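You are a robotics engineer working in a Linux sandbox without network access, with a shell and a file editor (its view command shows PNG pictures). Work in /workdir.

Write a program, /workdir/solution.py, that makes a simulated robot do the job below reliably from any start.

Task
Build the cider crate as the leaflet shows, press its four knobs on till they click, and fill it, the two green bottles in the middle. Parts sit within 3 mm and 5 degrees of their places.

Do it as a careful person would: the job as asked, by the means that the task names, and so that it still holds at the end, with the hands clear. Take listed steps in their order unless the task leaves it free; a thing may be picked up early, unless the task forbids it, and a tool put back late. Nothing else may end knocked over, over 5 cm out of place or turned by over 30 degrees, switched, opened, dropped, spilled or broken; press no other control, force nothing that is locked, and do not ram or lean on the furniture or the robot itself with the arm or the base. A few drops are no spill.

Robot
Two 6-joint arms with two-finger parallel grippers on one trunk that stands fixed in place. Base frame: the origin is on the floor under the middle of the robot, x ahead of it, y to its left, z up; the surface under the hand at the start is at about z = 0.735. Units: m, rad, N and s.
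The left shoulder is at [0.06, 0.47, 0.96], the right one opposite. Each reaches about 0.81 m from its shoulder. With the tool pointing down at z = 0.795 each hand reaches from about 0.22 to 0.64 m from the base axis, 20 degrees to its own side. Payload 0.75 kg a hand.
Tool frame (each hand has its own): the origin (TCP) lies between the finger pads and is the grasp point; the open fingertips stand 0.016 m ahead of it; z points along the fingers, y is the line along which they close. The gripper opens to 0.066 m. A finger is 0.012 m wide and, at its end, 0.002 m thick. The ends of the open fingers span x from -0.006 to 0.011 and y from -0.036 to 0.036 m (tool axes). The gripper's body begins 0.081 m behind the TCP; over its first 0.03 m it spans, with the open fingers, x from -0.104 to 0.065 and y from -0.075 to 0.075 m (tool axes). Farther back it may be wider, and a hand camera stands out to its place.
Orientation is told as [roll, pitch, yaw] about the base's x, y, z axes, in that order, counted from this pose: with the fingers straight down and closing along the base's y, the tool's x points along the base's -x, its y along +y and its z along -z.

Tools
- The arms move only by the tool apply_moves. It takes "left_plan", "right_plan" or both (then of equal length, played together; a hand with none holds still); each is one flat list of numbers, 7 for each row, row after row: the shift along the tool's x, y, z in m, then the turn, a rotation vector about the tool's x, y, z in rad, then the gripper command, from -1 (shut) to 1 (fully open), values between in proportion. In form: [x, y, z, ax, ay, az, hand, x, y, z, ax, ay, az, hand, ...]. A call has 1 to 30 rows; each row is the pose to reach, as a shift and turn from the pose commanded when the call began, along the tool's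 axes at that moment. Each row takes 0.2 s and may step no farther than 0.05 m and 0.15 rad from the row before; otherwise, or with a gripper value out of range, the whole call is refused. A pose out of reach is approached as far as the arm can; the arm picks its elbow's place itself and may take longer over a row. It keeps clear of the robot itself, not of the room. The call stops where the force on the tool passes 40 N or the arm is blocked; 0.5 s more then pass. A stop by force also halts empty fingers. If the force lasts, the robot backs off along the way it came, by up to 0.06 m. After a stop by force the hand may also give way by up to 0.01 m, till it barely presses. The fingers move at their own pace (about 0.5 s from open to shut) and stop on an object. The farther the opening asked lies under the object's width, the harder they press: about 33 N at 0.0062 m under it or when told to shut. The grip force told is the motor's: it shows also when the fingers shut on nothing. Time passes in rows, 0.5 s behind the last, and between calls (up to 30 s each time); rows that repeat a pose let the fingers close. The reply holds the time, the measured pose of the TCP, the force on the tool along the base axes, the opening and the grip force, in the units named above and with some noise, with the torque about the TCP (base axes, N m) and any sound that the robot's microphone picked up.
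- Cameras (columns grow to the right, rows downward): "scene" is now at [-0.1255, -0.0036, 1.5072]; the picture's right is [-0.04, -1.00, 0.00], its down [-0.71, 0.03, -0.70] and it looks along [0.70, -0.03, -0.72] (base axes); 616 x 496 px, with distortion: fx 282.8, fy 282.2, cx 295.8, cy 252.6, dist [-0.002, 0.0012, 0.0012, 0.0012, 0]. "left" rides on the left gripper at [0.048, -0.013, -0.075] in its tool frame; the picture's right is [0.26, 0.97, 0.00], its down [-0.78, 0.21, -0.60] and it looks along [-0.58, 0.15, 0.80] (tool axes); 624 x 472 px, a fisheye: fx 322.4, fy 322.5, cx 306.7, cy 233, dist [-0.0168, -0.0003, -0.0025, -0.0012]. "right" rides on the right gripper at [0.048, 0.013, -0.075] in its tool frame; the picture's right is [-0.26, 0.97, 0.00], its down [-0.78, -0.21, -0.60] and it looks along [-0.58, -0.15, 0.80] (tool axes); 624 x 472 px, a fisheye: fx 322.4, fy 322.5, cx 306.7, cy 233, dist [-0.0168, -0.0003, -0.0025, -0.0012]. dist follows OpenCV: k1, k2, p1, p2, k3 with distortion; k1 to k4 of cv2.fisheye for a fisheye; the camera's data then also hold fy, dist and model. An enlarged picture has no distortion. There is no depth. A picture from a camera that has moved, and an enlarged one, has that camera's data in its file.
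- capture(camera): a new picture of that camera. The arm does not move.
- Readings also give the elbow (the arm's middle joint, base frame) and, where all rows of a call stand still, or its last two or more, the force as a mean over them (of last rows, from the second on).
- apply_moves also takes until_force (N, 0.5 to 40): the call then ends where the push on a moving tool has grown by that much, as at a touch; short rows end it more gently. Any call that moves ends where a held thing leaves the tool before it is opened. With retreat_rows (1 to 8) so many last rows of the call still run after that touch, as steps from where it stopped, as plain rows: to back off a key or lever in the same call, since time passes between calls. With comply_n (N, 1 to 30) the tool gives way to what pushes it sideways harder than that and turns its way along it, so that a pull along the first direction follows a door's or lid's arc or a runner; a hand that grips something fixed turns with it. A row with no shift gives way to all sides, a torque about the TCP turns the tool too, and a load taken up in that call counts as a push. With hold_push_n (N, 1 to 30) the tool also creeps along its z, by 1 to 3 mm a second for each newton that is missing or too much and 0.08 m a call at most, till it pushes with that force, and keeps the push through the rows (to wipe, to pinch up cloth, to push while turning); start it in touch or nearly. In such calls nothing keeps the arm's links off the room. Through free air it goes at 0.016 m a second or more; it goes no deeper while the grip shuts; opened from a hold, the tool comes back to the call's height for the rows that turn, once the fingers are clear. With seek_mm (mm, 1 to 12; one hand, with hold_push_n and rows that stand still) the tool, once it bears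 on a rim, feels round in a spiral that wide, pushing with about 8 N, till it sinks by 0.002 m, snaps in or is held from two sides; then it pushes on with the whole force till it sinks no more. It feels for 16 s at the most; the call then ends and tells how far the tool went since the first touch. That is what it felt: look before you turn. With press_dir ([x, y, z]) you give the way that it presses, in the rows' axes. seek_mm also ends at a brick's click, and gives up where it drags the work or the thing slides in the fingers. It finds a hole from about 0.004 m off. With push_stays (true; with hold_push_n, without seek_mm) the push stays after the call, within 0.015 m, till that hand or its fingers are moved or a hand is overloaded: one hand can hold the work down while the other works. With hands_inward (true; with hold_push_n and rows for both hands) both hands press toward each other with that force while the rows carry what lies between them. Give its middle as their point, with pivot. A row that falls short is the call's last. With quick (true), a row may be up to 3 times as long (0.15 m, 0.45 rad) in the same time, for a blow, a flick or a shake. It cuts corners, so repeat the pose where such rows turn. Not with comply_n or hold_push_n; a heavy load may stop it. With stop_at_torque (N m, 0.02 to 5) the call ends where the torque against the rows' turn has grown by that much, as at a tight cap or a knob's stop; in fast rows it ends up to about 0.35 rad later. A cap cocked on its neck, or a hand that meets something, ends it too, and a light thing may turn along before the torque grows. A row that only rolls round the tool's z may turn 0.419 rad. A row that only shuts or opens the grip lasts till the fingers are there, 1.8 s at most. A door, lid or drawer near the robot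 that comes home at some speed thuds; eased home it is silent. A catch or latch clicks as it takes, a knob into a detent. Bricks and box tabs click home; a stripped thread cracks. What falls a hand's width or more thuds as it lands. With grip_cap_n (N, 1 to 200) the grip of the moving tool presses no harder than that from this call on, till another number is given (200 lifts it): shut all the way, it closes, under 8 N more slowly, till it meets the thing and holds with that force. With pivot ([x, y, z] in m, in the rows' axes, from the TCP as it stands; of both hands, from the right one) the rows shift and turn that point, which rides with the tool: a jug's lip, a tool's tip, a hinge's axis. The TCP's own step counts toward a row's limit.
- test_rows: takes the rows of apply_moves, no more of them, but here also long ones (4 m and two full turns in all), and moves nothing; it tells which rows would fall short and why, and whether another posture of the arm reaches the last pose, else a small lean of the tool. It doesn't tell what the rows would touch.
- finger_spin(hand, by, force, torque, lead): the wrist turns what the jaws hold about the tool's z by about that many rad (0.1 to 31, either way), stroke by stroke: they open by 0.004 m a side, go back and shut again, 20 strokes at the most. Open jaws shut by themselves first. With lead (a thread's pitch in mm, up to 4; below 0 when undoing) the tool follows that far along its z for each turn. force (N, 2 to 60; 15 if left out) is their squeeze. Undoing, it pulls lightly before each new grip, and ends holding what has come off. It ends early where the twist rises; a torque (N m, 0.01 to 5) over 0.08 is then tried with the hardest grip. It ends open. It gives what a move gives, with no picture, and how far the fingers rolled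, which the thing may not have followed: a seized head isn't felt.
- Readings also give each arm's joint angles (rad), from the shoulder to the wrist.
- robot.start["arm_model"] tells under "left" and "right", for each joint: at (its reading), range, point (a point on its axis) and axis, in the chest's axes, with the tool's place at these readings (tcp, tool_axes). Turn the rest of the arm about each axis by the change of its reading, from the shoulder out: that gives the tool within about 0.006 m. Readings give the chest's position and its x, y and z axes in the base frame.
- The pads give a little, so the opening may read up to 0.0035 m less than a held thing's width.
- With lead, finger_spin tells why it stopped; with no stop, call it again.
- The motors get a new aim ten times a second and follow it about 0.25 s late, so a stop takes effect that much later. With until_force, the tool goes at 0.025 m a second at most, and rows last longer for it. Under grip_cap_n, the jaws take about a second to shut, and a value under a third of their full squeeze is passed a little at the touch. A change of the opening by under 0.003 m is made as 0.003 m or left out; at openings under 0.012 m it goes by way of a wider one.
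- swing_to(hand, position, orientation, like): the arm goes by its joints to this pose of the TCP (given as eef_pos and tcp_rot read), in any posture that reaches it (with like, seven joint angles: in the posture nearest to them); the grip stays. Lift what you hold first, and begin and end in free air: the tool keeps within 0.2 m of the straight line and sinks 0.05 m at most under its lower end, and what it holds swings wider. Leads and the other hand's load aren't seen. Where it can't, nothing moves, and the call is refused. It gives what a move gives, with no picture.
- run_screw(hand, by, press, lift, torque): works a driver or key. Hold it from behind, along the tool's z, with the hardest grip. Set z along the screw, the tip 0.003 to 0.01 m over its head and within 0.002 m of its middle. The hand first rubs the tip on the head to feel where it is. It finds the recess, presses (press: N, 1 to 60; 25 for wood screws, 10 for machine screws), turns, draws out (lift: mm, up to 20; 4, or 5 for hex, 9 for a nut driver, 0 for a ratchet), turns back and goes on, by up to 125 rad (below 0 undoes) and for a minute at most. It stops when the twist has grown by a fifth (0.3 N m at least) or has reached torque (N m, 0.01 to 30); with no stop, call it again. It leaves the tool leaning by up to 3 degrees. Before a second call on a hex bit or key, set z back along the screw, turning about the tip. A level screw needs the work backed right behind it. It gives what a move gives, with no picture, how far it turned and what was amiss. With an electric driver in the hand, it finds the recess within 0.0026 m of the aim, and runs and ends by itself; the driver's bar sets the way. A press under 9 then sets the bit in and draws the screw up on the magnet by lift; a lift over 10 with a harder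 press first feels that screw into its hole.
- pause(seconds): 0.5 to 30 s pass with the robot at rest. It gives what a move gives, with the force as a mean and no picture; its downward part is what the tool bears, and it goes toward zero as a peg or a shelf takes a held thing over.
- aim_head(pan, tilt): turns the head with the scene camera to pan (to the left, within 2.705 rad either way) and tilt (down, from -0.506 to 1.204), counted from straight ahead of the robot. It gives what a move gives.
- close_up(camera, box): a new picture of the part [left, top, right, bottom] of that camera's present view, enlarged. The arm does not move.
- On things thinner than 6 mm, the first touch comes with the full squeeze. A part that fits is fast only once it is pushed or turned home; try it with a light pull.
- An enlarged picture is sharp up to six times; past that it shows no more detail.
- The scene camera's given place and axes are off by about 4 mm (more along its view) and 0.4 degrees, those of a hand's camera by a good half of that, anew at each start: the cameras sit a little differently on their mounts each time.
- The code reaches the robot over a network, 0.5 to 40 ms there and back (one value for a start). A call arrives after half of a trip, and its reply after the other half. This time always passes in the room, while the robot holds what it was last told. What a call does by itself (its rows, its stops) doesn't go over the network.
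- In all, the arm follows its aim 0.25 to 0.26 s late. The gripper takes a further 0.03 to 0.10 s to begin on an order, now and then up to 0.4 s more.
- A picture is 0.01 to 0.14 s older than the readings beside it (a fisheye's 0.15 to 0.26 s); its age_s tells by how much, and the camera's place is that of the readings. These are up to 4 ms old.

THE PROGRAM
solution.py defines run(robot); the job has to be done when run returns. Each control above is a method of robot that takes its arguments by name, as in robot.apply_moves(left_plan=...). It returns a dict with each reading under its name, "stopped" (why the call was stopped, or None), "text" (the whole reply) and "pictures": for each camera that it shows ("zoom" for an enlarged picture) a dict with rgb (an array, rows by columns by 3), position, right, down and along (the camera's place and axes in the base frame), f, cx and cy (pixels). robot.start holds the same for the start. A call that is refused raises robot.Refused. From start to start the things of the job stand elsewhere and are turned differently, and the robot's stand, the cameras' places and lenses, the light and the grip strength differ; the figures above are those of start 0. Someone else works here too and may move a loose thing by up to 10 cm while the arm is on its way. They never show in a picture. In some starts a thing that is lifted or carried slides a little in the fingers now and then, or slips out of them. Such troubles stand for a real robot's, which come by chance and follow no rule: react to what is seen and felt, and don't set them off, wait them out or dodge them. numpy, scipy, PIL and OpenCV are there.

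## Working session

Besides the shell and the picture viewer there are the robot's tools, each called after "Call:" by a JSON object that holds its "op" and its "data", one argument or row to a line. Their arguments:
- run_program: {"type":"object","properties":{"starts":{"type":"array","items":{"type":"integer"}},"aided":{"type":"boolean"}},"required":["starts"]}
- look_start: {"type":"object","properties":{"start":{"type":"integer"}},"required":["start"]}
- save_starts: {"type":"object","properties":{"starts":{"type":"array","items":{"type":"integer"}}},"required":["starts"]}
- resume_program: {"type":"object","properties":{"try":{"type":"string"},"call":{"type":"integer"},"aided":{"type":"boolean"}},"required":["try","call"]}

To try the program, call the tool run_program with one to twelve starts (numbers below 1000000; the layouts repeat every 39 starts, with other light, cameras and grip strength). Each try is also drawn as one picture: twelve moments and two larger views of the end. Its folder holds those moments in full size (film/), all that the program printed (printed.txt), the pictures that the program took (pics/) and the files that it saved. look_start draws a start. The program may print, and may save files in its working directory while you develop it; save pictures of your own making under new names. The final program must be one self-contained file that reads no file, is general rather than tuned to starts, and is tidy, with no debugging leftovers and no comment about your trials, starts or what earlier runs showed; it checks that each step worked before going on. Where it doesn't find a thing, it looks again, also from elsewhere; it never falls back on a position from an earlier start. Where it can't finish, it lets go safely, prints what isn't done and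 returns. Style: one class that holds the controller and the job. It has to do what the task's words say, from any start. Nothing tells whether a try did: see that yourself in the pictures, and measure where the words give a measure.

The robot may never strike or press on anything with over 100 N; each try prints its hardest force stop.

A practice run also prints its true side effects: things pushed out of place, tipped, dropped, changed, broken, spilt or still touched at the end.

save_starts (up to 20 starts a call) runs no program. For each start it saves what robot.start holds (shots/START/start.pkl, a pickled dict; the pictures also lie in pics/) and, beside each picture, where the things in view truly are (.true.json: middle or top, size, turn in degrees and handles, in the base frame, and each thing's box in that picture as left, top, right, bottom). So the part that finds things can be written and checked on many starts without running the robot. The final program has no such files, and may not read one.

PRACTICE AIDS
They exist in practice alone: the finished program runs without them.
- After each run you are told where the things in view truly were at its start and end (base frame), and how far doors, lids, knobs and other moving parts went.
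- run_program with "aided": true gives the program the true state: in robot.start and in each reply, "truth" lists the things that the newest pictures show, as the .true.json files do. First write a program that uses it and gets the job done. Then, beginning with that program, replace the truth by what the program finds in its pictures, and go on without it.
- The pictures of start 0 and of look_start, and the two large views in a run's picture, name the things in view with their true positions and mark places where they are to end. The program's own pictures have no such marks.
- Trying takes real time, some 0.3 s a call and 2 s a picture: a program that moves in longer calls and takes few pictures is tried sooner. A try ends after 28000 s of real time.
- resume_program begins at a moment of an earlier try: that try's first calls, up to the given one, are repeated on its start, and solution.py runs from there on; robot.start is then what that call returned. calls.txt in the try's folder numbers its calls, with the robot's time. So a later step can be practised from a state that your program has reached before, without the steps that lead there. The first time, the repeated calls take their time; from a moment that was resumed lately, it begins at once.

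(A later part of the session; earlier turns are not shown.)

```bash
cd /workdir; wc -l src/*.py; sed -n 1,380p src/p5_job.py
```

```text
   596 src/p1_geometry.py
   115 src/p2_finding.py
   257 src/p3_arms.py
   136 src/p4_kit.py
  1075 src/p5_job.py
  2179 total


# ---------------------------------------------------------------- the job

ON_TABLE = np.array([1, 1, 0.02, 0.05, 0.05, 8])    # a spread, scaled by that of the position
IN_HAND = np.array([0.001, 0.0006, 0.001, 0.006, 0.007, 0.006])     # along the tool's axes
SLIDING = np.array([0.004, 0.0006, 0.004, 0.01, 0.05, 0.01])
ALONG_PADS = np.array([1, 0, 1, 0, 1, 0])           # the errors that shutting fingers leave as they are
RESTING = np.array([0.002, 0.002, 0.0006, 0.003, 0.003, 0.03])      # along a part's own axes
PIVOTING = np.array([0.0005, 0.0005, 0.0003, 0.003, 0.003, 0.06])
ASKEW = np.array([0.008, 0.008, 0.008, 0.1, 0.1, 0.1])
TIPS = pose((0.006, 0, 0.016))          # where the shut fingers touch things, in the tool frame
SOUGHT = ("long", "short", "leaflet", "divider", "bottle", "knob")      # in this order
SEATED = 0.003, np.radians(5)           # how far a part may be off its place, and turned
LANDING = [(0.011, None), (0.006, 0.002), (0.003, 0.001)]       # a bottle's last stops over its place
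CELL_PLAY = 0.003                       # between a bottle and the sides of its cell
RUB_PUSH = 8                            # N; enough to take a thing along under the fingertips
PATIENCE = 70                           # moves and fresh looks, at the most
LOOKOUTS = [(0.47, 0.3), (0.44, 0.5), (0.42, 0.12), (0.3, 0.35)]     # on either side of the table


class CrateBuilder:
    """Keeps the model of the table and of both arms, and does the job with it."""

    def __init__(self, robot):
        self.robot = robot
        self.things = []
        self.crate = body_of(SHAPES["crate"], pose(), "crate")
        self.head = self.head_belief = self.lens = self.table = None
        self.station = None                 # where the crate is to stand while it is built
        self.passing = False                # whether it stands there only for the dividers
        self.fresh = False                  # whether nothing has been moved since the last survey
        self.setbacks = 0                   # since the last part went into its place
        self.snapped = False                # whether the knob in hand was heard to go home
        self.room = {site.name: room_in_crate(site.kind, site.pose, site.step) for site in SITES}
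        self.arms = {name: self.new_arm(name) for name in HANDS}
        self.note(robot.start)

    def new_arm(self, name):
        start = self.robot.start
        hand = body_of(None, pose())
        return Record(
            name=name, shoulder=np.add(start["chest position"], start["arm_model"][name]["point"][1]),
            errors=np.zeros(len(ERROR_SPREAD)), doubt=np.diag(ERROR_SPREAD ** 2), last_look=pose(),
            command=None, headings=np.ones(6), trims=np.zeros((2, 6)), failures=[],
            grip=FULL_OPENING, held=None, load=0.0, mount=None, hand=hand,
            links=[body_of(link_shape(UPPER_ARM, 0.045), pose()),
                   body_of(link_shape(FOREARM, 0.036), pose()), hand])

    # ------------------------------------------------------------ moving

    def note(self, reply):
        """Take in the readings of a reply."""
        self.snapped |= "snap" in str(reply.get("heard"))
        for name, arm in self.arms.items():
            axes = Rotation.from_euler("xyz", reply[name + "_tcp_rot"]).as_matrix() @ DOWN
            arm.reading = pose(reply[name + "_eef_pos"], axes)
            arm.joints = joints_of(arm, arm.reading)
            arm.opening = reply[name + "_opening"]
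            arm.force = np.array(reply[name + "_contact_force"])
            self.update_links(arm)

    def update_links(self, arm):
        arm.links[0].pose, arm.links[1].pose, _ = link_poses(arm, arm.joints + arm.errors[:6])
        arm.hand.pose = true_tool(arm, arm.joints, arm.errors)
        arm.hand.shape = hand_shape(round(1000 * arm.opening, 1))
        ride_along(self.things)

    def swing(self, arm, command):
        """Go by the joints to a commanded pose; rows are counted from it afterwards."""
        orientation = Rotation.from_matrix(command[:3, :3] @ DOWN).as_euler("xyz")
        reply = self.robot.swing_to(hand=arm.name, position=command[:3, 3].tolist(),
                                    orientation=orientation.tolist())
        self.note(reply)
        arm.command = arm.reading if reply["stopped"] else command

    def stay(self, arm):
        """Command the arm to where it is; a stop or a pose out of reach leaves its command unknown."""
        self.swing(arm, link_poses(arm, arm.joints + joint_lag(arm, arm.joints[None], 0, arm.load)[0])[2])

    def send(self, arm, commands, **options):
        """Command a series of poses, in as many rows and calls as that takes."""
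        poses = [arm.command]
        for command in commands:
            start, step = poses[-1], twist(inverse(poses[-1]) @ command)
            count = 1 + int(max(length(step[:3]) / 0.045, length(step[3:]) / 0.13))
            poses += [start @ untwist(step * (k + 1) / count) for k in range(count)]
        for first in range(1, len(poses), 22):
            chunk, back = poses[first:first + 22], inverse(arm.command)
            rows = [(*twist(back @ command), 2 * arm.grip / FULL_OPENING - 1) for command in chunk]
            reply = self.robot.apply_moves(**{arm.name + "_plan": np.ravel(rows).tolist()}, **options)
            self.note(reply)
            arm.command = chunk[-1]
            if reply["stopped"]:
                self.stay(arm)
                break
        return reply

    def follow(self, arm, joints, free=True, push=0.0):
        """Take the arm through rows of joint readings, leading each joint by what it will lag.

        In free air, what the joints still miss at the end trims that lead for later moves.
        """
        for _ in range(10):
            rows = slowed(arm, joints) if arm.load > HEAVY else joints
            rows, last, headings = np.vstack([rows, rows[-1], rows[-1]]), arm.joints, []
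            for row in rows:
                moving = np.abs(row - last) > 0.0012
                arm.headings = np.where(moving, np.sign(row - last), arm.headings)
                last = np.where(moving, row, last)
                headings.append(arm.headings)
            headings = np.array(headings)
            if push and len(joints) == 1:
                headings = np.sign(np.round(joint_lag(arm, rows, 0, -push) - joint_lag(arm, rows, 0, 0), 3))
            aims = rows + joint_lag(arm, rows, headings, arm.load - push)
            aims += np.where(headings > 0, arm.trims[1], arm.trims[0])
            aims[:, 2] = np.maximum(aims[:, 2], CRANK + 0.15)
            reply = self.send(arm, link_poses(arm, aims)[2])
            labouring = arm.load > HEAVY and burden(arm, arm.reading, arm.load) > EASY_BURDEN
            if not (reply["stopped"] and labouring and self.holds(arm)):
                break
            joints = joints[length(joints - arm.joints).argmin():]
        if reply["stopped"]:
            raise RuntimeError(f"the {arm.name} arm was stopped: {reply['stopped']}")
        if free and np.abs(joints[-1] - arm.joints).max() > 0.15:
            raise RuntimeError(f"the {arm.name} arm fell short")
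        if free:
            gains = 0.6 + 0.25 * np.outer((-1, 1), arm.headings)
            arm.trims = np.clip(arm.trims + gains * (joints[-1] - arm.joints), -0.04, 0.04)
        return reply

    def move(self, arm, goal, free=True):
        self.follow(arm, joints_for(arm, sweep(arm, arm.hand.pose, goal, 0.012)), free)

    def lower(self, arm, frame, goal, stops, span):
        """Ease a frame on the tool down onto its goal, and return how far above it it ended.

        stops are pairs of a height and of how far off the frame may be there, sideways. With
        None for that, it may be touching something, and is not pulled into line.
        """
        trims = arm.trims
        for height, slack in stops:
            for _ in range(5 if slack else 1):
                self.follow(arm, [gentle_joints(arm, frame, raised(goal, height), span)])
                if not slack:
                    arm.trims = np.clip(arm.trims, trims - 0.005, trims + 0.005)
                here = arm.hand.pose @ frame
                miss = (here - goal)[:3, 3]
                if miss[2] > height + 0.007:
                    arm.trims = trims
                    return miss[2]
                if slack and length(miss[:2]) + span * abs(wrap(yaw_of(here) - yaw_of(goal))) < slack:
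                    break
            if slack:
                trims = arm.trims
        arm.trims = trims
        return miss[2]

    def set_grip(self, arm, opening):
        arm.grip = min(opening, FULL_OPENING)
        self.send(arm, [arm.command])

    def holds(self, arm):
        """Whether the thing that a hand has gripped is still between its fingers."""
        return arm.opening > 0.6 * KIT[arm.held.kind].width

    def other(self, arm):
        return self.arms[HANDS[arm.name == HANDS[0]]]

    def others(self, thing):
        """The things that are neither this one nor riding on it."""
        return [other for other in self.things
                if other is not thing and (thing is None or other.carrier is not thing)]

    def with_riders(self, thing):
        return [thing] + [other for other in self.things if other.carrier is thing]

    def over_crate(self, thing):
        place = carry(inverse(self.crate.pose), thing.pose[:3, 3])
        return thing is not self.crate and not self.crate.carrier and all(np.abs(place[:2]) < self.crate.shape.high[:2])

    def weight(self, thing):
        return sum(KIT[other.kind].weight for other in self.with_riders(thing))

    def route(self, arm, start, goal, thing=None, seat=None):
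        """The best way up, across and down between two poses, or None if there is none."""
        maps = height_maps(self.others(thing))
        load = np.zeros((0, 3)) if thing is None else carry(seat, skin(thing.shape))
        opening = max(arm.opening, arm.grip) if thing is None else KIT[thing.kind].width
        best, least, weight = None, np.inf, 0 if thing is None else self.weight(thing)
        for lift, reach in product((0, 0.02, 0.045, 0.075, 0.11, 0.15, 0.19), (0.575, 0.53, 0.48)):
            level = max(start[2, 3], goal[2, 3]) + lift
            corners = [start, raised(start, level - start[2, 3]), raised(goal, level - goal[2, 3]), goal]
            legs = [sweep(arm, a, b, 0.012) for a, b in zip(corners, corners[1:])]
            path = np.concatenate([legs[0], legs[0][-1:], legs[1], legs[1][-1:], legs[2]])
            limits = [length(wrist_of(arm, end)) - 0.8 * length(path[:, :3, 3] - end[:3, 3]) for end in (start, goal)]
            path = within_reach(arm, path, np.maximum(reach, np.maximum(*limits)))
            gone = [length(path[:, :3, 3] - end[:3, 3]) for end in (start, goal)]
            at_ends = np.where(np.minimum(*gone) < 0.015, 3, np.inf)    # where there is no choice
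            strains = np.minimum(strain(arm, path, weight), np.where(gone[0] < 0.04, 3, np.inf))
            cost = 3 * length(np.diff(path[:, :3, 3], axis=0)).sum() + strains.mean()
            if cost >= least or np.abs(np.diff(joints_for(arm, path), axis=0)).max() > 0.35:
                continue
            points = np.concatenate([arm_points(arm, path, opening), carry(path, load)], 1)
            under_way = np.minimum(*[length(path[:, :2, 3] - end[:2, 3]) for end in (start, goal)])
            points[..., 2] -= np.minimum(0.5 * under_way, 0.014)[:, None]
            cost += np.minimum(crowding(maps, points), at_ends).sum()
            if cost < least:
                best, least = path, cost
        return best

    def travel(self, arm, goal):
        path = self.route(arm, arm.hand.pose, goal, arm.held, arm.held and arm.held.seat)
        if path is None:
            raise RuntimeError(f"the {arm.name} arm has no way to {goal[:3, 3].round(3)}")
        self.follow(arm, joints_for(arm, path[::-2][::-1]))

    def rest_pose(self, arm):
        return tool_at(arm.shoulder + (0.2, 0.08 * np.sign(arm.shoulder[1]), 0.08), 0.0)

    def park(self, arm):
        if length(arm.hand.pose[:3, 3] - self.rest_pose(arm)[:3, 3]) > 0.05:
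            self.travel(arm, self.rest_pose(arm))

    # ------------------------------------------------------------ seeing

    def view(self, picture, body, mount):
        built = [thing for thing in self.things if thing.site or thing is self.crate]
        rims = cv2.morphologyEx(height_maps(built)[0], cv2.MORPH_CLOSE, np.ones((31, 31), np.uint8))
        return Record(picture=picture, body=body, mount=mount, things=self.things, rims=rims,
                      image=cv2.GaussianBlur(picture["rgb"].astype(np.float32), (0, 0), 0.7),
                      robot=[link for arm in self.arms.values() for link in arm.links])

    def hand_view(self, arm):
        picture = self.robot.capture(camera=arm.name)["pictures"][arm.name]
        if arm.mount is None:
            arm.mount = inverse(arm.reading) @ camera_pose(picture)
        return self.view(picture, arm.hand, arm.mount)

    def scene_view(self, points):
        """A close-up from the head that takes in these points."""
        pixels = project(self.lens, carry(inverse(self.head.pose), points))
        low, high, whole = pixels.min(0), pixels.max(0), np.array(self.lens["rgb"].shape[1::-1])
        size = whole * np.clip(((high - low + 8) / whole).max(), 1 / 6, 1)
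        corner = np.clip((low + high - size) / 2, 0, whole - size)
        reply = self.robot.close_up(camera="scene", box=[int(v) for v in (*corner, *(corner + size))])
        return self.view(reply["pictures"]["zoom"], self.head, pose())

    def table_views(self):
        return [self.scene_view([(x, y, z) for x, z in ((0.2, TABLE), (0.82, TABLE + 0.18)) for y in band])
                for band in ((0.1, 0.7), (-0.25, 0.3), (-0.7, -0.1))]

    def all_of(self, kind):
        return [thing for thing in self.things if thing.kind == kind]

    def parts(self):
        return [thing for thing in self.things if thing.kind not in ("rack", "leaflet")]

    def forget(self, thing):
        self.things[:] = self.others(thing)

    def settle(self, views, thing, spread, reach=16):
        """Fit one thing on the table, with whatever rides on it, to the views.

        The first thing of all has to tell the errors of the head's camera as well. A slat that
        fits badly is also tried on its other side.
        """
        group = self.with_riders(thing)
        ride_along(group[1:])
        beliefs = [belief(thing, spread * ON_TABLE)] + [self.head_belief] * (len(self.things) == 1)
        fit = fit_poses(views, group, beliefs, (reach,))
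        if thing.kind in SLAT_LENGTH and agreement(fit, thing) < 0.75:
            before = thing.shape, thing.on_edge, thing.pose
            thing.shape, thing.on_edge = SHAPES[thing.kind + " on edge" * (not thing.on_edge)], not thing.on_edge
            other = fit_poses(views, group, beliefs, (reach,))
            if agreement(other, thing) > max(agreement(fit, thing) + 0.15, 0.6):
                return other
            thing.shape, thing.on_edge, thing.pose = before
        return fit

    def search(self, views, kind):
        """Add things of a kind that show in the views and are not known yet, the clearest first."""
        found, rack = [], self.all_of("rack")
        for place in sightings(views, kind, self.table, KIT[kind].count + 3):
            if kind == "divider" and (not rack or length((place - rack[0].pose)[:3, 3]) < 0.05):
                place = raised(place, RACK_BED)
            thing = body_of(SHAPES.get(kind, SHAPES["brown"]), place, kind)
            self.things.append(thing)
            if kind == "bottle":
                thing.glass = glass_colour(views, thing)
                thing.shape = SHAPES[thing.glass]
            if kind in ("leaflet", "divider"):
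                self.settle(views, thing, np.array([0.03, 0.006, 0.006, 0.006, 0.006, 0.006]), 50)
            fit = self.settle(views, thing, 0.006)
            self.forget(thing)
            if confirmed(fit, thing):
                found.append((agreement(fit, thing) * np.trace(fit.found[id(thing)]) ** 0.3, thing))
        for _, thing in sorted(found, key=lambda pair: -pair[0]):
            tops = height_maps([other for other in self.things if other.kind != "rack"])[0]
            inside = carry(thing.pose, 0.8 * thing.shape.points)
            if kind in self.missing() and (inside[:, 2] < read_map(tops, inside)).mean() < 0.1:
                self.things.append(thing)
        for thing in self.all_of(kind):
            if not thing.carrier:
                self.settle(views, thing, 0.004)

    def find_crate(self, views):
        """Find the crate by its colour, or else near where it was, with what is built on it."""
        last, group = self.crate.pose, [thing for thing in self.things if thing.carrier is self.crate]
        self.forget(self.crate)
        places = sightings(views, "crate", self.table, 3)
        self.things += [self.crate, *group]
        shifts = sorted(product(np.arange(-0.12, 0.13, 0.03), repeat=2), key=length)
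        for place in places + [shifted(last, (x, y, 0)) for x, y in shifts if group]:
            self.crate.pose = upright(*place[:3, 3], yaw_of(last) + wrap(yaw_of(place) - yaw_of(last), np.pi))
            self.settle(views, self.crate, 0.012, 36)
            if confirmed(self.settle(views, self.crate, 0.003), self.crate):
                return
        self.crate.pose = last
        ride_along(self.things)
        raise RuntimeError("the crate is not to be seen")

    def missing(self):
        return [kind for kind in SOUGHT if len(self.all_of(kind)) < KIT[kind].count]

    def survey(self):
        """Check the whole table from the head, and look for whatever is gone or not yet known."""
        for arm in self.arms.values():
            self.park(arm)
        views = self.table_views()
        for thing in self.parts():
            if not thing.carrier and thing is not self.crate and refuted(self.settle(views, thing, 0.003), thing):
                self.forget(thing)
        if not self.all_of("crate") or not (self.crate.carrier or confirmed(self.settle(views, self.crate, 0.003), self.crate)):
            self.find_crate(views)
        for kind in (kind for _ in range(3) for kind in self.missing()):
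            self.search(views, kind)
            standing = [thing for thing in self.parts() if not thing.carrier]
            fit_poses(views, self.parts(), [self.head_belief] + [belief(thing, 0.004 * ON_TABLE) for thing in standing], ())
        self.place_rack()
        self.fresh = True

    def place_rack(self):
        """The rack is known by the two dividers that stand in it."""
        places = [thing.pose for thing in self.all_of("divider") if not thing.carrier]
        if len(places) == 2 and length((places[0] - places[1])[:3, 3]) < 0.06:
            self.things[:] = [thing for thing in self.things if thing.kind != "rack"]
            middle = (places[0] + places[1])[:2, 3] / 2
            self.things.append(body_of(SHAPES["rack"], upright(*middle, TABLE, yaw_of(places[0])), "rack"))

    def look_around(self):
        """Search with the hands' cameras for what the head cannot see."""
        for (x, y), arm in product(LOOKOUTS, sorted(self.arms.values(), key=lambda arm: arm.shoulder[1])):
            if set(self.missing()) - {"leaflet"}:
                self.park(self.other(arm))
                self.travel(arm, tool_at((x, y * np.sign(arm.shoulder[1]), 1.0), 0.0, 0.15))
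                views = self.look(arm).views
                for kind in self.missing():
                    self.search(views, kind)
        for kind in set(self.missing()) - {"leaflet"}:
            raise RuntimeError(f"a {kind} is not to be found")

    def start_up(self):
        """Swing the arms out of the head's sight, find the things and learn the cameras' errors."""
        for arm in self.arms.values():
            self.swing(arm, self.rest_pose(arm))
        self.robot.aim_head(pan=0.0, tilt=0.92)
        self.lens = self.robot.capture(camera="scene")["pictures"]["scene"]
        self.head = body_of(None, camera_pose(self.lens))
        self.head_belief = belief(self.head, (0.004, 0.004, 0.009, 0.007, 0.007, 0.007))
        overview = self.view(self.lens, self.head, pose())
        self.table = table_top(overview)
        self.survey()
        self.table = table_top(overview)
        for arm in self.arms.values():
            self.travel(arm, tool_at(arm.shoulder * (1, 0.75, 1) + (0.26, 0, 0.04), 0.0))
            self.find_mount(arm)
            self.look(arm)
            self.park(arm)
```

```bash
cd /workdir; sed -n 380,740p src/p5_job.py
```

```text
    def find_mount(self, arm):
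        """Measure where the camera sits on the hand, from the open fingers in its picture."""
        view = self.hand_view(arm)
        camera = body_of(None, arm.hand.pose @ arm.mount)
        view.body, view.mount, view.things = camera, pose(), []
        fit_poses([view], [arm.hand], [belief(camera, [0.003] * 3 + [0.004] * 3)], (24, 10))
        arm.mount = inverse(arm.hand.pose) @ camera.pose

    def look(self, arm, beliefs=(), scene=()):
        """Measure the hand, and the things that have beliefs, against all that is in sight.

        The hand's own camera is used, and the head's as well if there are things to aim it at.
        What is seen of the hand corrects the arm's errors, as in a Kalman filter.
        """
        moved = twist(inverse(arm.last_look) @ arm.reading)
        keep = np.exp(-(length(moved[:3]) + 0.2 * length(moved[3:])) / 0.12)
        fading = np.ones(len(arm.errors))
        fading[PASSING] = keep
        arm.errors = arm.errors * fading
        arm.doubt = arm.doubt * np.outer(fading, fading) + np.diag((1 - fading ** 2) * ERROR_SPREAD ** 2)
        arm.last_look = arm.reading
        self.update_links(arm)
        views = [self.hand_view(arm)]
        if scene:
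            views.append(self.scene_view(np.vstack([carry(body.pose, body.shape.points) for body in scene])))
        slopes = error_slopes(arm)
        doubt, before = slopes @ arm.doubt @ slopes.T, arm.hand.pose
        reach = int(np.clip(900 * np.sqrt(np.trace(doubt[3:, 3:])), 18, 50))
        fit = fit_poses(views, [*self.parts(), arm.hand], [belief(arm.hand, doubt), *beliefs], (reach, 12))
        gain = arm.doubt @ slopes.T @ np.linalg.inv(doubt)
        settled = fit.scatter[id(arm.hand)] + np.diag([0.0004] * 3 + [0.002] * 3) ** 2
        arm.errors = arm.errors + gain @ twist(inverse(before) @ arm.hand.pose)
        arm.doubt = arm.doubt + gain @ (settled - doubt) @ gain.T
        for thing in self.things:
            if thing.carrier:
                thing.seat = inverse(thing.carrier.pose) @ thing.pose
        self.update_links(arm)
        return Record(views=views, **vars(fit))

    def check(self, fit, needed):
        """Make sure that a look showed the needed things, and left none of the others in doubt."""
        for thing in self.parts():
            if any(thing is other for other in needed):
                gone = refuted(fit, thing) or not (self.fresh or confirmed(fit, thing))
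            else:
                gone = (not self.fresh and not thing.carrier and refuted(fit, thing) and
                        refuted(self.settle(fit.views, thing, 0.003), thing))
            if gone:
                if not thing.site and thing is not self.crate:
                    self.forget(thing)
                raise RuntimeError(f"a {thing.kind} is not where it was")

    # ------------------------------------------------------------ planning

    def open_sites(self):
        taken = {thing.site for thing in self.things}
        return [site for site in SITES if site.name not in taken]

    def under_way(self):
        """The things that are in a hand, or wait in the crate for the other hand."""
        return [thing for thing in self.things if thing.carrier and not thing.site and thing is not self.crate]

    def loose(self, site):
        """The things that could go to a site; one that is under way comes before all others."""
        def fitting(things):
            return [thing for thing in things if (thing.kind, thing.glass, thing.site) == (site.kind, site.glass, None)]

        return fitting(self.under_way()) or fitting(self.things)

    def free_sites(self):
        """The open sites of the step in hand; those at which a thing is waiting come last."""
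        sites = [site for site in self.open_sites() if site.step == self.open_sites()[0].step]
        waiting = [thing.seat for thing in self.under_way() if thing.carrier is self.crate]
        return [site for site in sites
                if all(length((seat - site.pose)[:2, 3]) > 0.03 for seat in waiting)] or sites

    def next_sites(self):
        """The sites to fill next; for knobs and bottles only the one farthest from them."""
        sites = self.free_sites()
        if sites[0].kind not in ROUND:
            return sites
        stock = np.mean([thing.pose[:3, 3] for thing in self.all_of(sites[0].kind) if not thing.site], 0)
        shoulder = min((arm.shoulder for arm in self.arms.values()), key=lambda point: length(point - stock))
        return [max(sites, key=lambda site: (any(thing.glass == site.glass for thing in self.under_way()),
                                             length((self.crate.pose @ site.pose)[:3, 3] - shoulder)))]

    def effort(self, arm, spec, tools, costs, load, rise, maps):
        """Add to the costs of tool poses their strain, also higher by rise, and their want of room.

        Poses like those at which the arm has had setbacks cost more. Those that are sure to cost
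        more than the best may be passed over, and count as impossible.
        """
        costs = np.broadcast_to(costs, tools.shape[:-2])
        for failure in arm.failures:
            costs = costs + 1.5 * np.exp(-(((tools - failure)[..., :2, :] * (3, 3, 3, 30)) ** 2).sum((-1, -2)))
        order = np.flatnonzero(np.isfinite(costs + stretch(arm, tools, load)))
        poses, result = tools.reshape(-1, 4, 4)[order], np.full(costs.shape, np.inf)
        costs = costs.flat[order] + np.maximum(*[strain(arm, raised(poses, height), load) for height in (0, rise)])
        ranks = np.argsort(costs)[:np.isfinite(costs).sum()]
        for chunk in np.array_split(ranks, 1 + len(ranks) // 180):
            if len(chunk) and costs[chunk[0]] < result.min():
                points = arm_points(arm, poses[chunk], spec.width + FINGER_ROOM)
                result.flat[order[chunk]] = costs[chunk] + crowding(maps, points)
        return result

    def grip_costs(self, thing, places, maps):
        """How hard it is for the better placed hand to grip a thing at each of some places."""
        grips, costs = all_grips(thing.kind)
        return np.array([min(self.effort(arm, KIT[thing.kind], place @ grips, costs, 0.0, 0.04, maps).min()
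                             for arm in self.arms.values()) for place in places])

    def plan(self, thing, goals, rise, penalties=0.0):
        """The ways to bring a thing to one of the goals in a single go; if it is held, in that grip."""
        spec, turns, load = KIT[thing.kind], turns_of(thing.kind), self.weight(thing)
        maps = height_maps(self.others(thing))
        near = height_maps(self.things) if thing is self.crate else maps
        ends = (goals[:, None] @ turns).reshape(-1, 4, 4)
        penalties = np.repeat(np.broadcast_to(penalties, len(goals)), len(turns))
        clear, ways = spec.top - spec.grip + 0.03, []
        for arm in self.arms.values():
            if arm.held is thing:
                grips, costs = inverse(thing.seat)[None], np.zeros(1)
            elif self.other(arm).held is thing:
                continue
            else:
                grips, costs = all_grips(thing.kind)
                tools = thing.pose @ grips
                costs = costs + np.maximum(burden(arm, tools, load) - EASY_BURDEN, 0) * 3
                costs = self.effort(arm, spec, tools, costs, 0.0, clear, near)
                grips, costs = grips[costs.argmin(0), np.arange(grips.shape[1])], costs.min(0)
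            grips, costs = grips[np.isfinite(costs)], costs[np.isfinite(costs)]
            totals = self.effort(arm, spec, ends @ grips[:, None], costs[:, None] + penalties, load, max(rise, clear), maps)
            ways += [Record(arm=arm, thing=thing, spec=spec, grip=grip, site=None, final=False, goal=ends[total.argmin()],
                            rise=rise, choice=total.argmin() // len(turns), cost=total.min())
                     for grip, total in zip(grips, totals) if np.isfinite(total).any()]
        return ways

    def lift_off(self, arm, thing, tool):
        """The two poses by which a hand gets a thing clear of what is round it, or None.

        Where the shoulder is too weak to lift it, the thing is first slid nearer on the table.
        """
        nearer = within_strength(arm, tool, self.weight(thing))
        slide = (nearer - tool)[:3, 3]
        points = carry(thing.pose, skin(thing.shape)) + np.linspace(0, 1, 5)[:, None, None] * slide
        tops = read_map(height_maps(self.others(thing))[1], points) - points[..., 2]
        if self.over_crate(thing):
            tops[:] = TABLE + next(rims[0] for kind, _, rims, _ in STEPS if kind == thing.kind) - thing.pose[2, 3]
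        if length(slide) and tops[1:].max() > 0.003:
            return None
        return raised(nearer, 0.004 * bool(length(slide))), raised(nearer, max(0.025, tops.max() + HOVER))

    def best_way(self, ways):
        """The cheapest of the ways for which the arm has routes, or None."""
        for way in sorted(ways, key=lambda way: way.cost)[:12]:
            arm, start = way.arm, way.thing.pose @ way.grip
            lifted = [start] if arm.held else self.lift_off(arm, way.thing, start)
            if lifted is None:
                continue
            legs = [(lifted[-1], raised(way.goal @ way.grip, max(way.rise, 0.025)), way.thing, inverse(way.grip))]
            legs += [(arm.hand.pose, raised(start, way.spec.top - way.spec.grip + 0.03))] * (not arm.held)
            if all(self.route(arm, *leg) is not None for leg in legs):
                return way
        return None

    def ways_in(self, things, sites, penalties=None):
        """Ways to bring things straight to one of the sites: to stay, or with penalties only to wait."""
        goals = self.crate.pose @ np.array([site.pose for site in sites])
        ways = [way for thing in things for way in
                self.plan(thing, goals, sites[0].entries[0] + HOVER, 0.0 if penalties is None else penalties)]
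        for way in ways:
            way.site, way.final = sites[way.choice], penalties is None
        return ways

    def onward(self, places, sites):
        """The cost of bringing a thing from each of the places (rows) to each of the sites."""
        frame = self.crate.pose if self.at_station() else self.station
        (grips, costs), load, totals = all_grips(sites[0].kind), KIT[sites[0].kind].weight, []
        for arm in self.arms.values():
            give = np.array([(self.room[site.name] + strain(arm, raised(frame @ site.pose, site.entries[0] + HOVER) @ grips, load)).min(0)
                             for site in sites])
            useful = np.isfinite(give).any(0)
            take = strain(arm, places[:, None, None] @ grips[:, useful], load).min(1) + costs[useful]
            totals.append((take[:, None] + give[:, useful]).min(-1, initial=HOPELESS))
        return np.min(totals, 0)

    def ways_aside(self, thing, sites=(), shunned=()):
        """Ways to a free spot, from which the thing can go on with ease to one of the sites.

        Without sites, it is put where it best fills the gap that the rest of its kind leave.
        """
        spots = spots_on(self.table, thing.shape, 0.025, 1 if thing.kind in ROUND else 6)
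        in_place = self.things + [body_of(SHAPES["crate"], self.station, "crate")]
        spots = spots[~np.any([in_the_way(thing, spots, other) for other in in_place], 0)]
        for other in shunned:
            spots = spots[length((spots - other.pose)[:, :2, 3]) > ELBOW_ROOM + other.shape.high[1] + 0.02]
        costs = HANDLING.get(thing.kind, 0) * (1 + thing.moves) + 2 * length(spots[:, :2, 3] - thing.pose[:2, 3])
        later = [site for site in self.open_sites() if (site.kind, site.glass) == (thing.kind, thing.glass)]
        if sites:
            costs += self.onward(spots, sites).min(1)
        elif later:
            rest = [other.pose for other in self.loose(later[0]) if other is not thing]
            table = self.onward(np.reshape(rest, (-1, 4, 4)), later).clip(0, 8)
            tables = [np.delete(table, column, 1) for column in range(len(later))]
            left = np.array([table[linear_sum_assignment(table)].sum() for table in tables])
            costs += (self.onward(spots, later).clip(0, 10) + left - left.min()).min(1)
        return self.plan(thing, spots[costs < HOPELESS], HOVER, costs[costs < HOPELESS])

    def at_station(self):
        return not self.crate.carrier and alike(self.crate.pose, self.station, 0.015)

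    def ways_on(self, sites):
        """Ways toward the sites: straight there or, where that is hard, to the other hand."""
        kind, things = sites[0].kind, self.loose(sites[0])
        ways = self.ways_in(things, sites)
        if kind in HANDLING and min([way.cost for way in ways], default=np.inf) > 4:
            ways += [way for thing in things for way in self.ways_aside(thing, sites)]
            spare = [site for site in self.free_sites() if all(site is not other for other in sites)]
            if spare and not any(thing.carrier is self.crate for thing in things):
                onward = self.onward(self.crate.pose @ np.array([site.pose for site in spare]), sites)
                ways += self.ways_in(things, spare, HANDLING[kind] + onward.min(1))
        return ways

    def make_room(self, things):
        """A way to take off a bottle that stands near one of the things, or None."""
        gaps = [(length((bottle.pose - thing.pose)[:2, 3]) - thing.shape.high[1], bottle)
                for bottle, thing in product(self.all_of("bottle"), things) if not bottle.carrier and bottle is not thing]
        for gap, bottle in sorted(gaps, key=lambda pair: pair[0]):
            way = gap < ELBOW_ROOM and self.best_way(self.ways_aside(bottle, (), things))
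            if way:
                return way
        return None

    def next_way(self):
        """The next single move that the job needs, or None if none can be found."""
        if self.at_station():
            sites = self.next_sites()
            things, ways = self.loose(sites[0]), self.ways_on(sites)
        else:
            things = [other for other in self.others(self.crate)
                      if other.kind in HANDLING and in_the_way(self.crate, self.station, other)]
            ways = ([way for thing in things for way in self.ways_aside(thing)] if things else
                    self.plan(self.crate, self.station[None], HOVER))
        held = next((arm.held for arm in self.arms.values() if arm.held), None)
        if not held:
            return self.best_way(ways) or self.make_room(things) or self.make_room([self.crate])
        hopeful = self.setbacks < 2 or held.kind not in HANDLING
        way = hopeful and self.best_way([way for way in ways if way.thing is held])
        return way or held.kind in HANDLING and self.best_way(self.ways_aside(held))

    def must_move_on(self):
        return self.station is None or self.passing and self.open_sites()[0].step > 0

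    def rehearse(self, station, passing, limit):
        """What the rest of the job costs with the crate at a station, played through in a copy of the model."""
        model, total = copy(self), 0.0
        model.things, model.crate, model.arms = deepcopy((self.things, self.crate, self.arms))
        model.station, model.passing, model.setbacks = station, passing, 0
        while model.open_sites():
            if model.must_move_on():
                return total + model.choose_station(8)
            way = total < limit and model.next_way()
            if not way:
                return total + HOPELESS * len(model.open_sites())
            total += way.cost + (way.thing is model.crate) * model.crate_handling()
            way.arm.held, way.thing.carrier, way.thing.pose = None, None, way.goal
            model.arrived(way)
        return total

    def crate_handling(self):
        return HANDLING["crate"] * (self.weight(self.crate) / KIT["crate"].weight) ** 3

    def rough_costs(self, frames):
        """A quick guess at the cost of the rest of the job for each crate pose, the first being its own.

        The first row is for staying there to the end, the second for moving on after the dividers.
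        """
        tops, arms = height_maps(self.others(self.crate))[0], self.arms.values()
        room = room_in_crate("crate", pose(), self.open_sites()[0].step)
        holding = np.array([rough_effort(arm, "crate", frames, room, 0.06, tops) for arm in arms])
        taking = np.array([strain(arm, self.crate.pose @ all_grips("crate")[0], 0.0).min(0) for arm in arms])
        placing = self.crate_handling() + sum(in_the_way(self.crate, frames, other) * 1.5 *
                                              HANDLING.get(other.kind, HOPELESS) for other in self.others(self.crate))
        going = (holding + taking[:, None]).min((0, 2)) + placing + 2 * length((frames - frames[0])[:, :2, 3])
        going[0] = HOPELESS * bool(self.crate.carrier)
        holding, early, late = holding.min(2), going, np.zeros(len(frames))
        late[1:] = np.where(holding.min(0) + placing < HOPELESS, 0, np.inf)[1:]
        for site in self.open_sites():
            stock = np.reshape([thing.pose for thing in self.loose(site)], (-1, 4, 4))
            costs = late if site.step else early
            hopeful = costs < HOPELESS
            costs[hopeful] += np.min([
                rough_effort(arm, site.kind, frames[hopeful] @ site.pose, self.room[site.name],
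                             site.entries[0] + HOVER, tops).min(1).clip(0, HOPELESS) +
                np.mean(rough_effort(arm, site.kind, stock, 0.0, 0.0).min(1) > 4) * 1.5 * HANDLING.get(site.kind, HOPELESS)
                for arm in arms], 0)
        onward = (holding + (holding + placing + late).min(1, keepdims=True)).min(0)
        return early + np.array([late, onward + (np.inf if self.open_sites()[0].step else HANDLING["crate"])])

    def choose_station(self, patience):
        """Rehearse the job at the most promising places for the crate, settle on the best, and tell its cost."""
        frames = np.concatenate([self.crate.pose[None], spots_on(self.table, self.crate.shape, 0.018, 12)])
        tried, least, costs = ([], []), np.inf, self.rough_costs(frames)
        for passing, number in zip(*np.unravel_index(np.argsort(costs, axis=None), costs.shape)):
            if sum(map(len, tried)) >= (4 if least < HOPELESS else patience):
                break
            if not any(alike(frames[number], other, 0.03) for other in tried[passing]):
                tried[passing].append(frames[number])
                total = self.rehearse(frames[number], passing, min(least, HOPELESS))
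                if total < least:
                    least, self.station, self.passing = total, frames[number], passing
        return least

    # ------------------------------------------------------------ handling

    def grasp(self, way):
        """Come down round a thing from right above it, and grip it."""
        arm, thing, spec = way.arm, way.thing, way.spec
        arm.grip, pads = spec.width + FINGER_ROOM, pose((0, 0, 0.008))
        stops = [(spec.top - spec.grip + 0.008, 0.004), (0.007, 0.0025), (0.0, 0.002)]
        if self.lower(arm, pads, thing.pose @ way.grip @ pads, stops, 0.03) > 0.005:
            raise RuntimeError(f"the fingers did not get down round a {thing.kind}")
        self.set_grip(arm, 0.0)
        if not -0.0035 < arm.opening - spec.width < 0.003:
            if thing is not self.crate and self.setbacks > 1:
                self.forget(thing)
            raise RuntimeError(f"the fingers closed to {arm.opening:.4f} m on a {thing.kind}")
        off = twist(inverse(thing.pose @ way.grip) @ arm.hand.pose) * ALONG_PADS
        thing.carrier, thing.seat, thing.site = arm.hand, inverse(way.grip @ untwist(off)), None
        arm.held, arm.load = thing, self.weight(thing)

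    def approach(self, way):
        """Go to a thing and measure it."""
        arm, thing, spec = way.arm, way.thing, way.spec
        arm.grip = spec.width + 2 * FINGER_ROOM
        self.travel(arm, raised(thing.pose @ way.grip, spec.top - spec.grip + 0.03))
        if thing.carrier is self.crate:
            beliefs = [belief(thing, RESTING, self.crate), belief(self.crate, 0.002 * ON_TABLE)]
            self.check(self.look(arm, beliefs, self.with_riders(self.crate)), [self.crate])
        else:
            self.check(self.look(arm, [belief(thing, 0.003 * ON_TABLE)]), [thing])

    def lift(self, arm):
        """Get the held thing clear of what is round it."""
        poses = self.lift_off(arm, arm.held, arm.hand.pose)
        if poses is None:
            raise RuntimeError(f"a {arm.held.kind} is too far off to be lifted")
        path = np.concatenate([sweep(arm, a, b, 0.012) for a, b in zip((arm.hand.pose, *poses), poses)])
        self.follow(arm, joints_for(arm, within_reach(arm, path, FARTHEST + 0.004)))

    def release(self, arm, place):
        """Let go of the held thing at a place, and lift the hand clear."""
        spec, self.fresh = KIT[arm.held.kind], False
        landed = arm.held.pose[2, 3] < place[2, 3] + 0.0015 or arm.held.kind != "bottle"
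        arm.held.pose, arm.held.carrier, arm.held, arm.load = place, None, None, 0.0
        if landed:
            self.follow(arm, [arm.joints], free=False)
        self.set_grip(arm, spec.width + FINGER_ROOM)
        self.move(arm, raised(arm.hand.pose, spec.top - spec.grip + 0.03))
```

```bash
cd /workdir; sed -n 740,1075p src/p5_job.py
```

```text
    def measure_held(self, arm, bases):
        """Measure the held thing against the bases, and test whether it has slid between the pads."""
        thing = arm.held
        beliefs = [belief(arm.hand, IN_HAND, thing)] + [belief(base, 0.002 * ON_TABLE) for base in bases]
        fit = self.look(arm, beliefs, [thing, *bases])
        hand = arm.hand.pose
        refit(fit, fit.views, self.with_riders(thing),
              [hand @ pose(axes=about(1, swing)) @ thing.seat for swing in (0, -0.12, 0.12, -0.24, 0.24)],
              lambda: [belief(arm.hand, 0.01 * IN_HAND), belief(arm.hand, SLIDING, thing)])
        thing.seat = inverse(hand) @ thing.pose
        self.update_links(arm)
        self.check(fit, bases)

    def set_down(self, way, base, target):
        """Measure the held thing over its target on the base, and ease it down; again if it sticks."""
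        arm, thing = way.arm, way.thing
        entries = way.site.entries if way.site else []
        stops = [(way.rise - HOVER + height, slack) for height, slack in ((0.008, 0.002), (0.004, 0.001 if entries else 0.002))]
        height = stops[-1][0]
        while height > 0:
            close = any(-0.004 < height - entry < 0.013 for entry in entries)
            height = max(height - (0.003 if close else 0.01), -0.002)
            stops.append((height, None))
        if way.final and thing.kind == "bottle":        # nothing guides it in its cell
            stops = [stop for stop in stops if stop[0] > LANDING[0][0] + 0.002] + LANDING
        for _ in range(4):
            self.measure_held(arm, [base] if way.site else [])
            if self.lower(arm, thing.seat, base.pose @ target, stops, thing.shape.high[0]) < 0.005:
                return
            self.move(arm, raised(base.pose @ target, way.rise) @ inverse(thing.seat))
        raise RuntimeError(f"a {thing.kind} does not go down")

    def touch(self, thing, spots, manner="bottle"):
        """Set the shut fingertips of the better placed hand on one of some spots of a thing.

        The hand is turned and leans as it may for gripping things of the kind named by manner.
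        """
        (grips, costs), base, options = all_grips(manner), thing.carrier or thing, []
        tools = thing.pose @ pose(np.array(spots)[:, None, None], grips[..., :3, :3]) @ inverse(TIPS)
        maps = height_maps(self.things if thing is self.crate else self.others(thing))
        for arm in self.arms.values():
            turning = length((tools - arm.hand.pose)[..., :3, :].reshape(*tools.shape[:-2], -1))
            totals = self.effort(arm, KIT["knob"], raised(tools, 0.002), 2.5 * np.sqrt(costs) + 0.5 * turning, 0.0, 0.03, maps)
            options.append((totals.min(), arm, tools.reshape(-1, 4, 4)[totals.argmin()]))
        cost, arm, tool = min(options, key=lambda option: option[0])
        if not np.isfinite(cost):
            raise RuntimeError(f"a {thing.kind} cannot be reached")
        spot = inverse(base.pose) @ tool @ TIPS
        self.park(self.other(arm))
        arm.grip = KIT["knob"].width + FINGER_ROOM
        self.travel(arm, raised(tool, 0.022))
        self.check(self.look(arm, [belief(base, 0.002 * ON_TABLE)], [base]), [base])
        arm.grip, self.snapped, self.fresh = 0.0, False, False
        self.lower(arm, TIPS, base.pose @ spot, [(0.017, 0.004), (0.011, 0.003), (0.006, 0.0015), (0.0, None)], 0.01)
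        return arm

    def press(self, knob):
        """Push a knob with the fingertips, a little harder each time, till it snaps on."""
        arm = self.touch(knob, [(0, 0, KNOB_HEIGHT)])
        joints, start = arm.joints, arm.hand.pose
        with suppress(RuntimeError):
            for push in (8, 13, 18, 22, 26, 30, 34, 38)[:5 + self.setbacks]:
                if not self.snapped and length((arm.hand.pose - start)[:3, 3]) < 0.009:
                    self.follow(arm, [joints], free=False, push=push)
        sunk = (start - arm.hand.pose)[2, 3]
        self.move(arm, raised(start, 0.025))
        knob.pressed = self.snapped
        if not knob.pressed:
            if sunk > 0.008 and self.setbacks > 1:
                self.forget(knob)
            raise RuntimeError("a knob does not click")
        self.succeed()

    def rub(self, arm, thing, shift):
        """Move the fingertips along while they bear on a thing, and see what has become of it."""
        self.follow(arm, [arm.joints], free=False, push=RUB_PUSH)
        path = sweep(arm, arm.hand.pose, shifted(arm.hand.pose, shift), 0.005)
        self.follow(arm, joints_for(arm, path), free=False, push=RUB_PUSH)
        thing.pose, self.station = shifted(thing.pose, 0.8 * shift), None
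        self.move(arm, raised(arm.hand.pose, 0.025))
        self.survey()

    def roll_over(self, slat):
        """Lay a slat that stands on its edge flat, by the brink of its top."""
        x, y, z = slat.shape.high
        arm = self.touch(slat, list(product((-0.3 * x, 0, 0.3 * x), (0.004 - y, y - 0.004), [z])), slat.kind)
        side = np.sign((inverse(slat.pose) @ arm.hand.pose @ TIPS)[1, 3])
        self.rub(arm, slat, 0.025 * side * slat.pose[:3, 1])

    def drag(self, thing):
        """Draw the crate or a slat over the table, toward where it can be gripped."""
        x, _, z = thing.shape.high
        arm = self.touch(thing, list(product((-0.06, 0, 0.06), (-0.078, 0.078), [FLOOR_TOP]) if thing is self.crate
                                     else product((-0.7 * x, 0, 0.7 * x), [0], [z])))
        headings = about(2, yaw_of(thing.pose) + np.arange(8) * np.pi / 4)[:, :, 0]
        shifts = np.concatenate([0.025 * headings, 0.055 * headings])
        places, ends = shifted(thing.pose, shifts), shifted(arm.hand.pose, shifts)
        maps, points = height_maps(self.others(thing)), carry(thing.pose, skin(thing.shape))
        swept = np.concatenate([points + share * shifts[:, None] for share in (0.5, 1)], 1)
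        costs = (self.grip_costs(thing, places, maps).clip(0, 8) + crowding(maps, swept).clip(0, 6) +
                 20 * (read_map(self.table, swept).min(1) < 0.002) + strain(arm, ends, 0.0).clip(0, 20) +
                 crowding(maps, arm_points(arm, raised(ends, 0.002), 0.0)).clip(0, 20) +
                 20 * length(places[:, :2, 3] - (0.42, 0.7 * arm.shoulder[1])))
        self.rub(arm, thing, shifts[costs.argmin()])

    def arrived(self, way):
        """Enter in the model that a thing has come to the end of its way."""
        thing = way.thing
        thing.moves += 1
        for divider in self.all_of("divider"):
            divider.square = False
        if way.site:
            thing.carrier, thing.site = self.crate, way.site.name if way.final or thing.pressed else None
            thing.seat = inverse(self.crate.pose) @ thing.pose
        ride_along(self.things)

    def inspect(self, way, base, target):
        """See that a thing that was let go is there, and tell its error as a share of what is allowed."""
        thing = way.thing
        beliefs = ([belief(thing, RESTING, base), belief(base, 0.002 * ON_TABLE)] if way.site else
                   [belief(thing, 0.003 * ON_TABLE)])
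        fit = self.look(way.arm, beliefs, self.with_riders(self.crate) + [thing] if way.site else [thing])
        heights = np.array(() if thing.kind == "bottle" else (0, 0.012, 0.024))     # at which it may hang
        own = refit(fit, fit.views, self.with_riders(thing), raised(thing.pose, heights), lambda: [belief(thing, ASKEW)])
        if refuted(own, thing):
            if not way.site and thing is not self.crate:
                self.forget(thing)
            raise RuntimeError(f"a {thing.kind} is not where it was put")
        off = inverse(base.pose @ target) @ thing.pose
        angle = tilt_of(off) if thing.kind in ROUND else length(turn_of(off))
        return max(length(off[:3, 3]) / SEATED[0], angle / SEATED[1]) * confirmed(own, thing)

    def straighten(self, way, target, shove=None):
        """Grip a part in the crate once more and set it right, after a shove to one side if given."""
        arm, thing, goal = way.arm, way.thing, self.crate.pose @ target
        self.grasp(way)
        if shove is not None:
            self.lower(arm, thing.seat, goal, LANDING[:1], 0)
            self.lower(arm, thing.seat, shifted(goal, shove), [(0.008, 0.001)], 0)
        stops = LANDING + [(-0.001, None)] * (thing.kind != "bottle")
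        self.lower(arm, thing.seat, goal, stops, thing.shape.high[0])
        self.release(arm, goal)

    def make_sure(self, way, base, target):
        """Check a thing that was let go, and straighten a part till it sits well."""
        thing, error = way.thing, self.inspect(way, base, target)
        for _ in range(3):
            if way.final and error > 0.65:
                self.straighten(way, target)
                error = self.inspect(way, base, target)
        way.final &= error < 1 or thing.moves > 3
        if way.final and thing.kind in SLAT_LENGTH:     # its posts hold it truer than it is seen
            thing.pose = base.pose @ target

    def transfer(self, way):
        """Take a thing to its place in the crate, or to a spot on the table."""
        arm, thing = way.arm, way.thing
        base = self.crate if way.site else body_of(None, pose())
        target = inverse(base.pose) @ way.goal
        self.park(self.other(arm))
        if not arm.held:
            self.approach(way)
            self.grasp(way)
            self.lift(arm)
        self.travel(arm, raised(way.goal, max(way.rise, 0.025)) @ inverse(thing.seat))
        self.snapped = False
        self.set_down(way, base, target)
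        self.release(arm, base.pose @ target)
        thing.pressed = self.snapped and thing.kind == "knob"
        if thing.kind != "knob" or not way.site:        # on its post, a knob's click is its check
            self.make_sure(way, base, target)
        self.arrived(way)
        if way.final:
            self.succeed()

    def sight(self, divider):
        """Look along a divider from above, between the bottles, and tell by how much it is turned."""
        tilts, heights, rolls = np.meshgrid(np.arange(-0.6, 0.7, 0.2), (0.3, 0.34), np.arange(12) * np.pi / 6)
        eyes = raised(pose(axes=about(1, tilts)) @ tool_at(heights[..., None] * (0, 0, 1), rolls), 0.04)
        maps, options = height_maps(self.things), []
        for arm in self.arms.values():
            tools = (divider.pose @ eyes @ inverse(arm.mount)).reshape(-1, 4, 4)
            costs = tilts.ravel() ** 2 + 2 * tilt_of(tools @ pose(axes=DOWN)) ** 2
            options.append((arm, tools, self.effort(arm, KIT["bottle"], tools, costs, 0.0, 0.0, maps)))
        arm, tools, costs = min(options, key=lambda option: option[2].min())
        self.park(self.other(arm))
        self.travel(arm, tools[costs.argmin()])
        beliefs = [belief(divider, PIVOTING, self.crate), belief(self.crate, 0.002 * ON_TABLE)]
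        self.check(self.look(arm, beliefs, self.with_riders(self.crate)), [self.crate])
        return wrap(yaw_of(divider.seat) - np.pi / 2, np.pi)

    def square_up(self, divider):
        """See that the bottles have not turned a divider in its slot; if they have, one turns it back."""
        angle = self.sight(divider)
        divider.square = abs(angle) < SEATED[1] * (0.7 if self.setbacks < 2 else 1)
        if divider.square:
            return
        ways = []
        for bottle in self.all_of("bottle"):
            x, y, _ = (bottle.seat - divider.seat)[:3, 3]
            if abs(x) < CELL_X and x * y * angle < 0:
                ways += self.ways_in([bottle], [site for site in SITES if site.name == bottle.site])
        way = self.best_way(ways)
        if not way:
            raise RuntimeError("a divider is askew, and no bottle beside it can be reached")
        target = upright(*way.site.pose[:3, 3], yaw_of(way.thing.seat))
        self.park(self.other(way.arm))
        self.approach(way)
        side = np.sign((divider.seat - target)[0, 3])
        self.straighten(way, target, side * CELL_PLAY * self.crate.pose[:3, 0])
        self.make_sure(way, self.crate, target)
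        self.arrived(way)

    def succeed(self):
        self.setbacks = 0
        for arm in self.arms.values():
            arm.failures = []

    def lodge(self, thing):
        """Enter in the model that a thing has been left in the crate, at the nearest site for its kind."""
        places = [self.crate.pose @ site.pose for site in self.free_sites() if site.kind == thing.kind]
        if places:
            place = min(places, key=lambda place: length((place - thing.pose)[:2, 3]))
            thing.pose = upright(*place[:3, 3], yaw_of(thing.pose))
            thing.carrier, thing.seat = self.crate, inverse(self.crate.pose) @ thing.pose

    def recover(self):
        """After trouble: let go of what is not held well, lift the hands clear and look anew."""
        for arm in self.arms.values():
            thing, arm.trims = arm.held, np.zeros((2, 6))
            arm.failures.append(arm.hand.pose)
            if thing and not self.holds(arm):
                thing.carrier, arm.held, arm.load = None, None, 0.0
                thing.pose = upright(*thing.pose[:2, 3], TABLE, yaw_of(thing.pose))
                ride_along(self.things)
            self.stay(arm)
            if not arm.held:
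                self.set_grip(arm, max(arm.grip, arm.opening + FINGER_ROOM))
            if arm.held:
                self.lift(arm)
            elif arm.hand.pose[2, 3] < TABLE + 0.25:
                self.move(arm, within_reach(arm, raised(arm.hand.pose, 0.05), FARTHEST))
        for thing in self.parts():
            if not thing.carrier and self.over_crate(thing):
                self.lodge(thing)
        self.survey()
        self.station = None

    # ------------------------------------------------------------ the order of work

    def unpressed(self):
        return [knob for knob in self.all_of("knob") if knob.site and not knob.pressed]

    def unsquared(self):
        return [divider for divider in self.all_of("divider") if not divider.square]

    def out_of_reach(self, thing):
        """Whether the crate or a slat lies where no hand can grip it."""
        return (not thing.carrier and thing.kind in ("crate", *SLAT_LENGTH) and
                self.grip_costs(thing, thing.pose[None], height_maps([]))[0] > 6)

    def advance(self):
        """Do the next single thing that the job needs."""
        self.look_around()
        if self.unpressed():
            self.press(self.unpressed()[0])
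            return
        for thing in self.parts():
            if thing.on_edge or self.out_of_reach(thing):
                (self.roll_over if thing.on_edge else self.drag)(thing)
                return
        if not self.open_sites():
            self.square_up(self.unsquared()[0])
            return
        if self.must_move_on():
            self.choose_station(30)
        way = self.next_way()
        if not way:
            raise RuntimeError(f"there is no way to bring a {self.open_sites()[0].kind} to its place")
        self.transfer(way)

    def work(self):
        """Do the job, getting over troubles as they come. Returns what stopped it, if anything."""
        trouble = None
        for _ in range(PATIENCE):
            try:
                if trouble:
                    print("Looking anew:", trouble)
                    self.recover()
                    trouble = None
                elif any(arm.mount is None for arm in self.arms.values()):
                    self.start_up()
                elif self.open_sites() or self.unsquared():
                    self.advance()
                else:
                    for arm in self.arms.values():
                        self.park(arm)
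                    return None
            except Exception as error:
                trouble = error
                self.setbacks += 1
                if self.setbacks > 6:
                    break
        return trouble or "it takes too many moves"

    def let_go(self, arm):
        """Put down what a hand still holds: on a free spot or, failing that, where it is."""
        thing = arm.held
        self.station = self.crate.pose
        with suppress(Exception):
            self.transfer(self.best_way(self.ways_aside(thing)))
        if arm.held:
            stops = [(height, None) for height in np.arange(thing.pose[2, 3] - TABLE, -0.004, -0.004)]
            place = upright(*thing.pose[:2, 3], TABLE, yaw_of(thing.pose))
            self.lower(arm, thing.seat, place, stops, 0.03)
            self.release(arm, place)

    def run(self):
        """Do the job, or as much of it as can be done, and say how it ended."""
        trouble = self.work()
        if not trouble:
            print("The crate is built, its knobs have clicked and it is filled.")
            return
        for arm in self.arms.values():
            with suppress(Exception):
                if arm.held:
                    self.let_go(arm)
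                self.park(arm)
        left = [site.kind for site in self.open_sites()]
        print(f"Stopped: {trouble}. Knobs not pressed home: {len(self.unpressed())}. Not in place:",
              ", ".join(f"{left.count(kind)} x {kind}" for kind in dict.fromkeys(left)) or "nothing")


def run(robot):
    CrateBuilder(robot).run()
```

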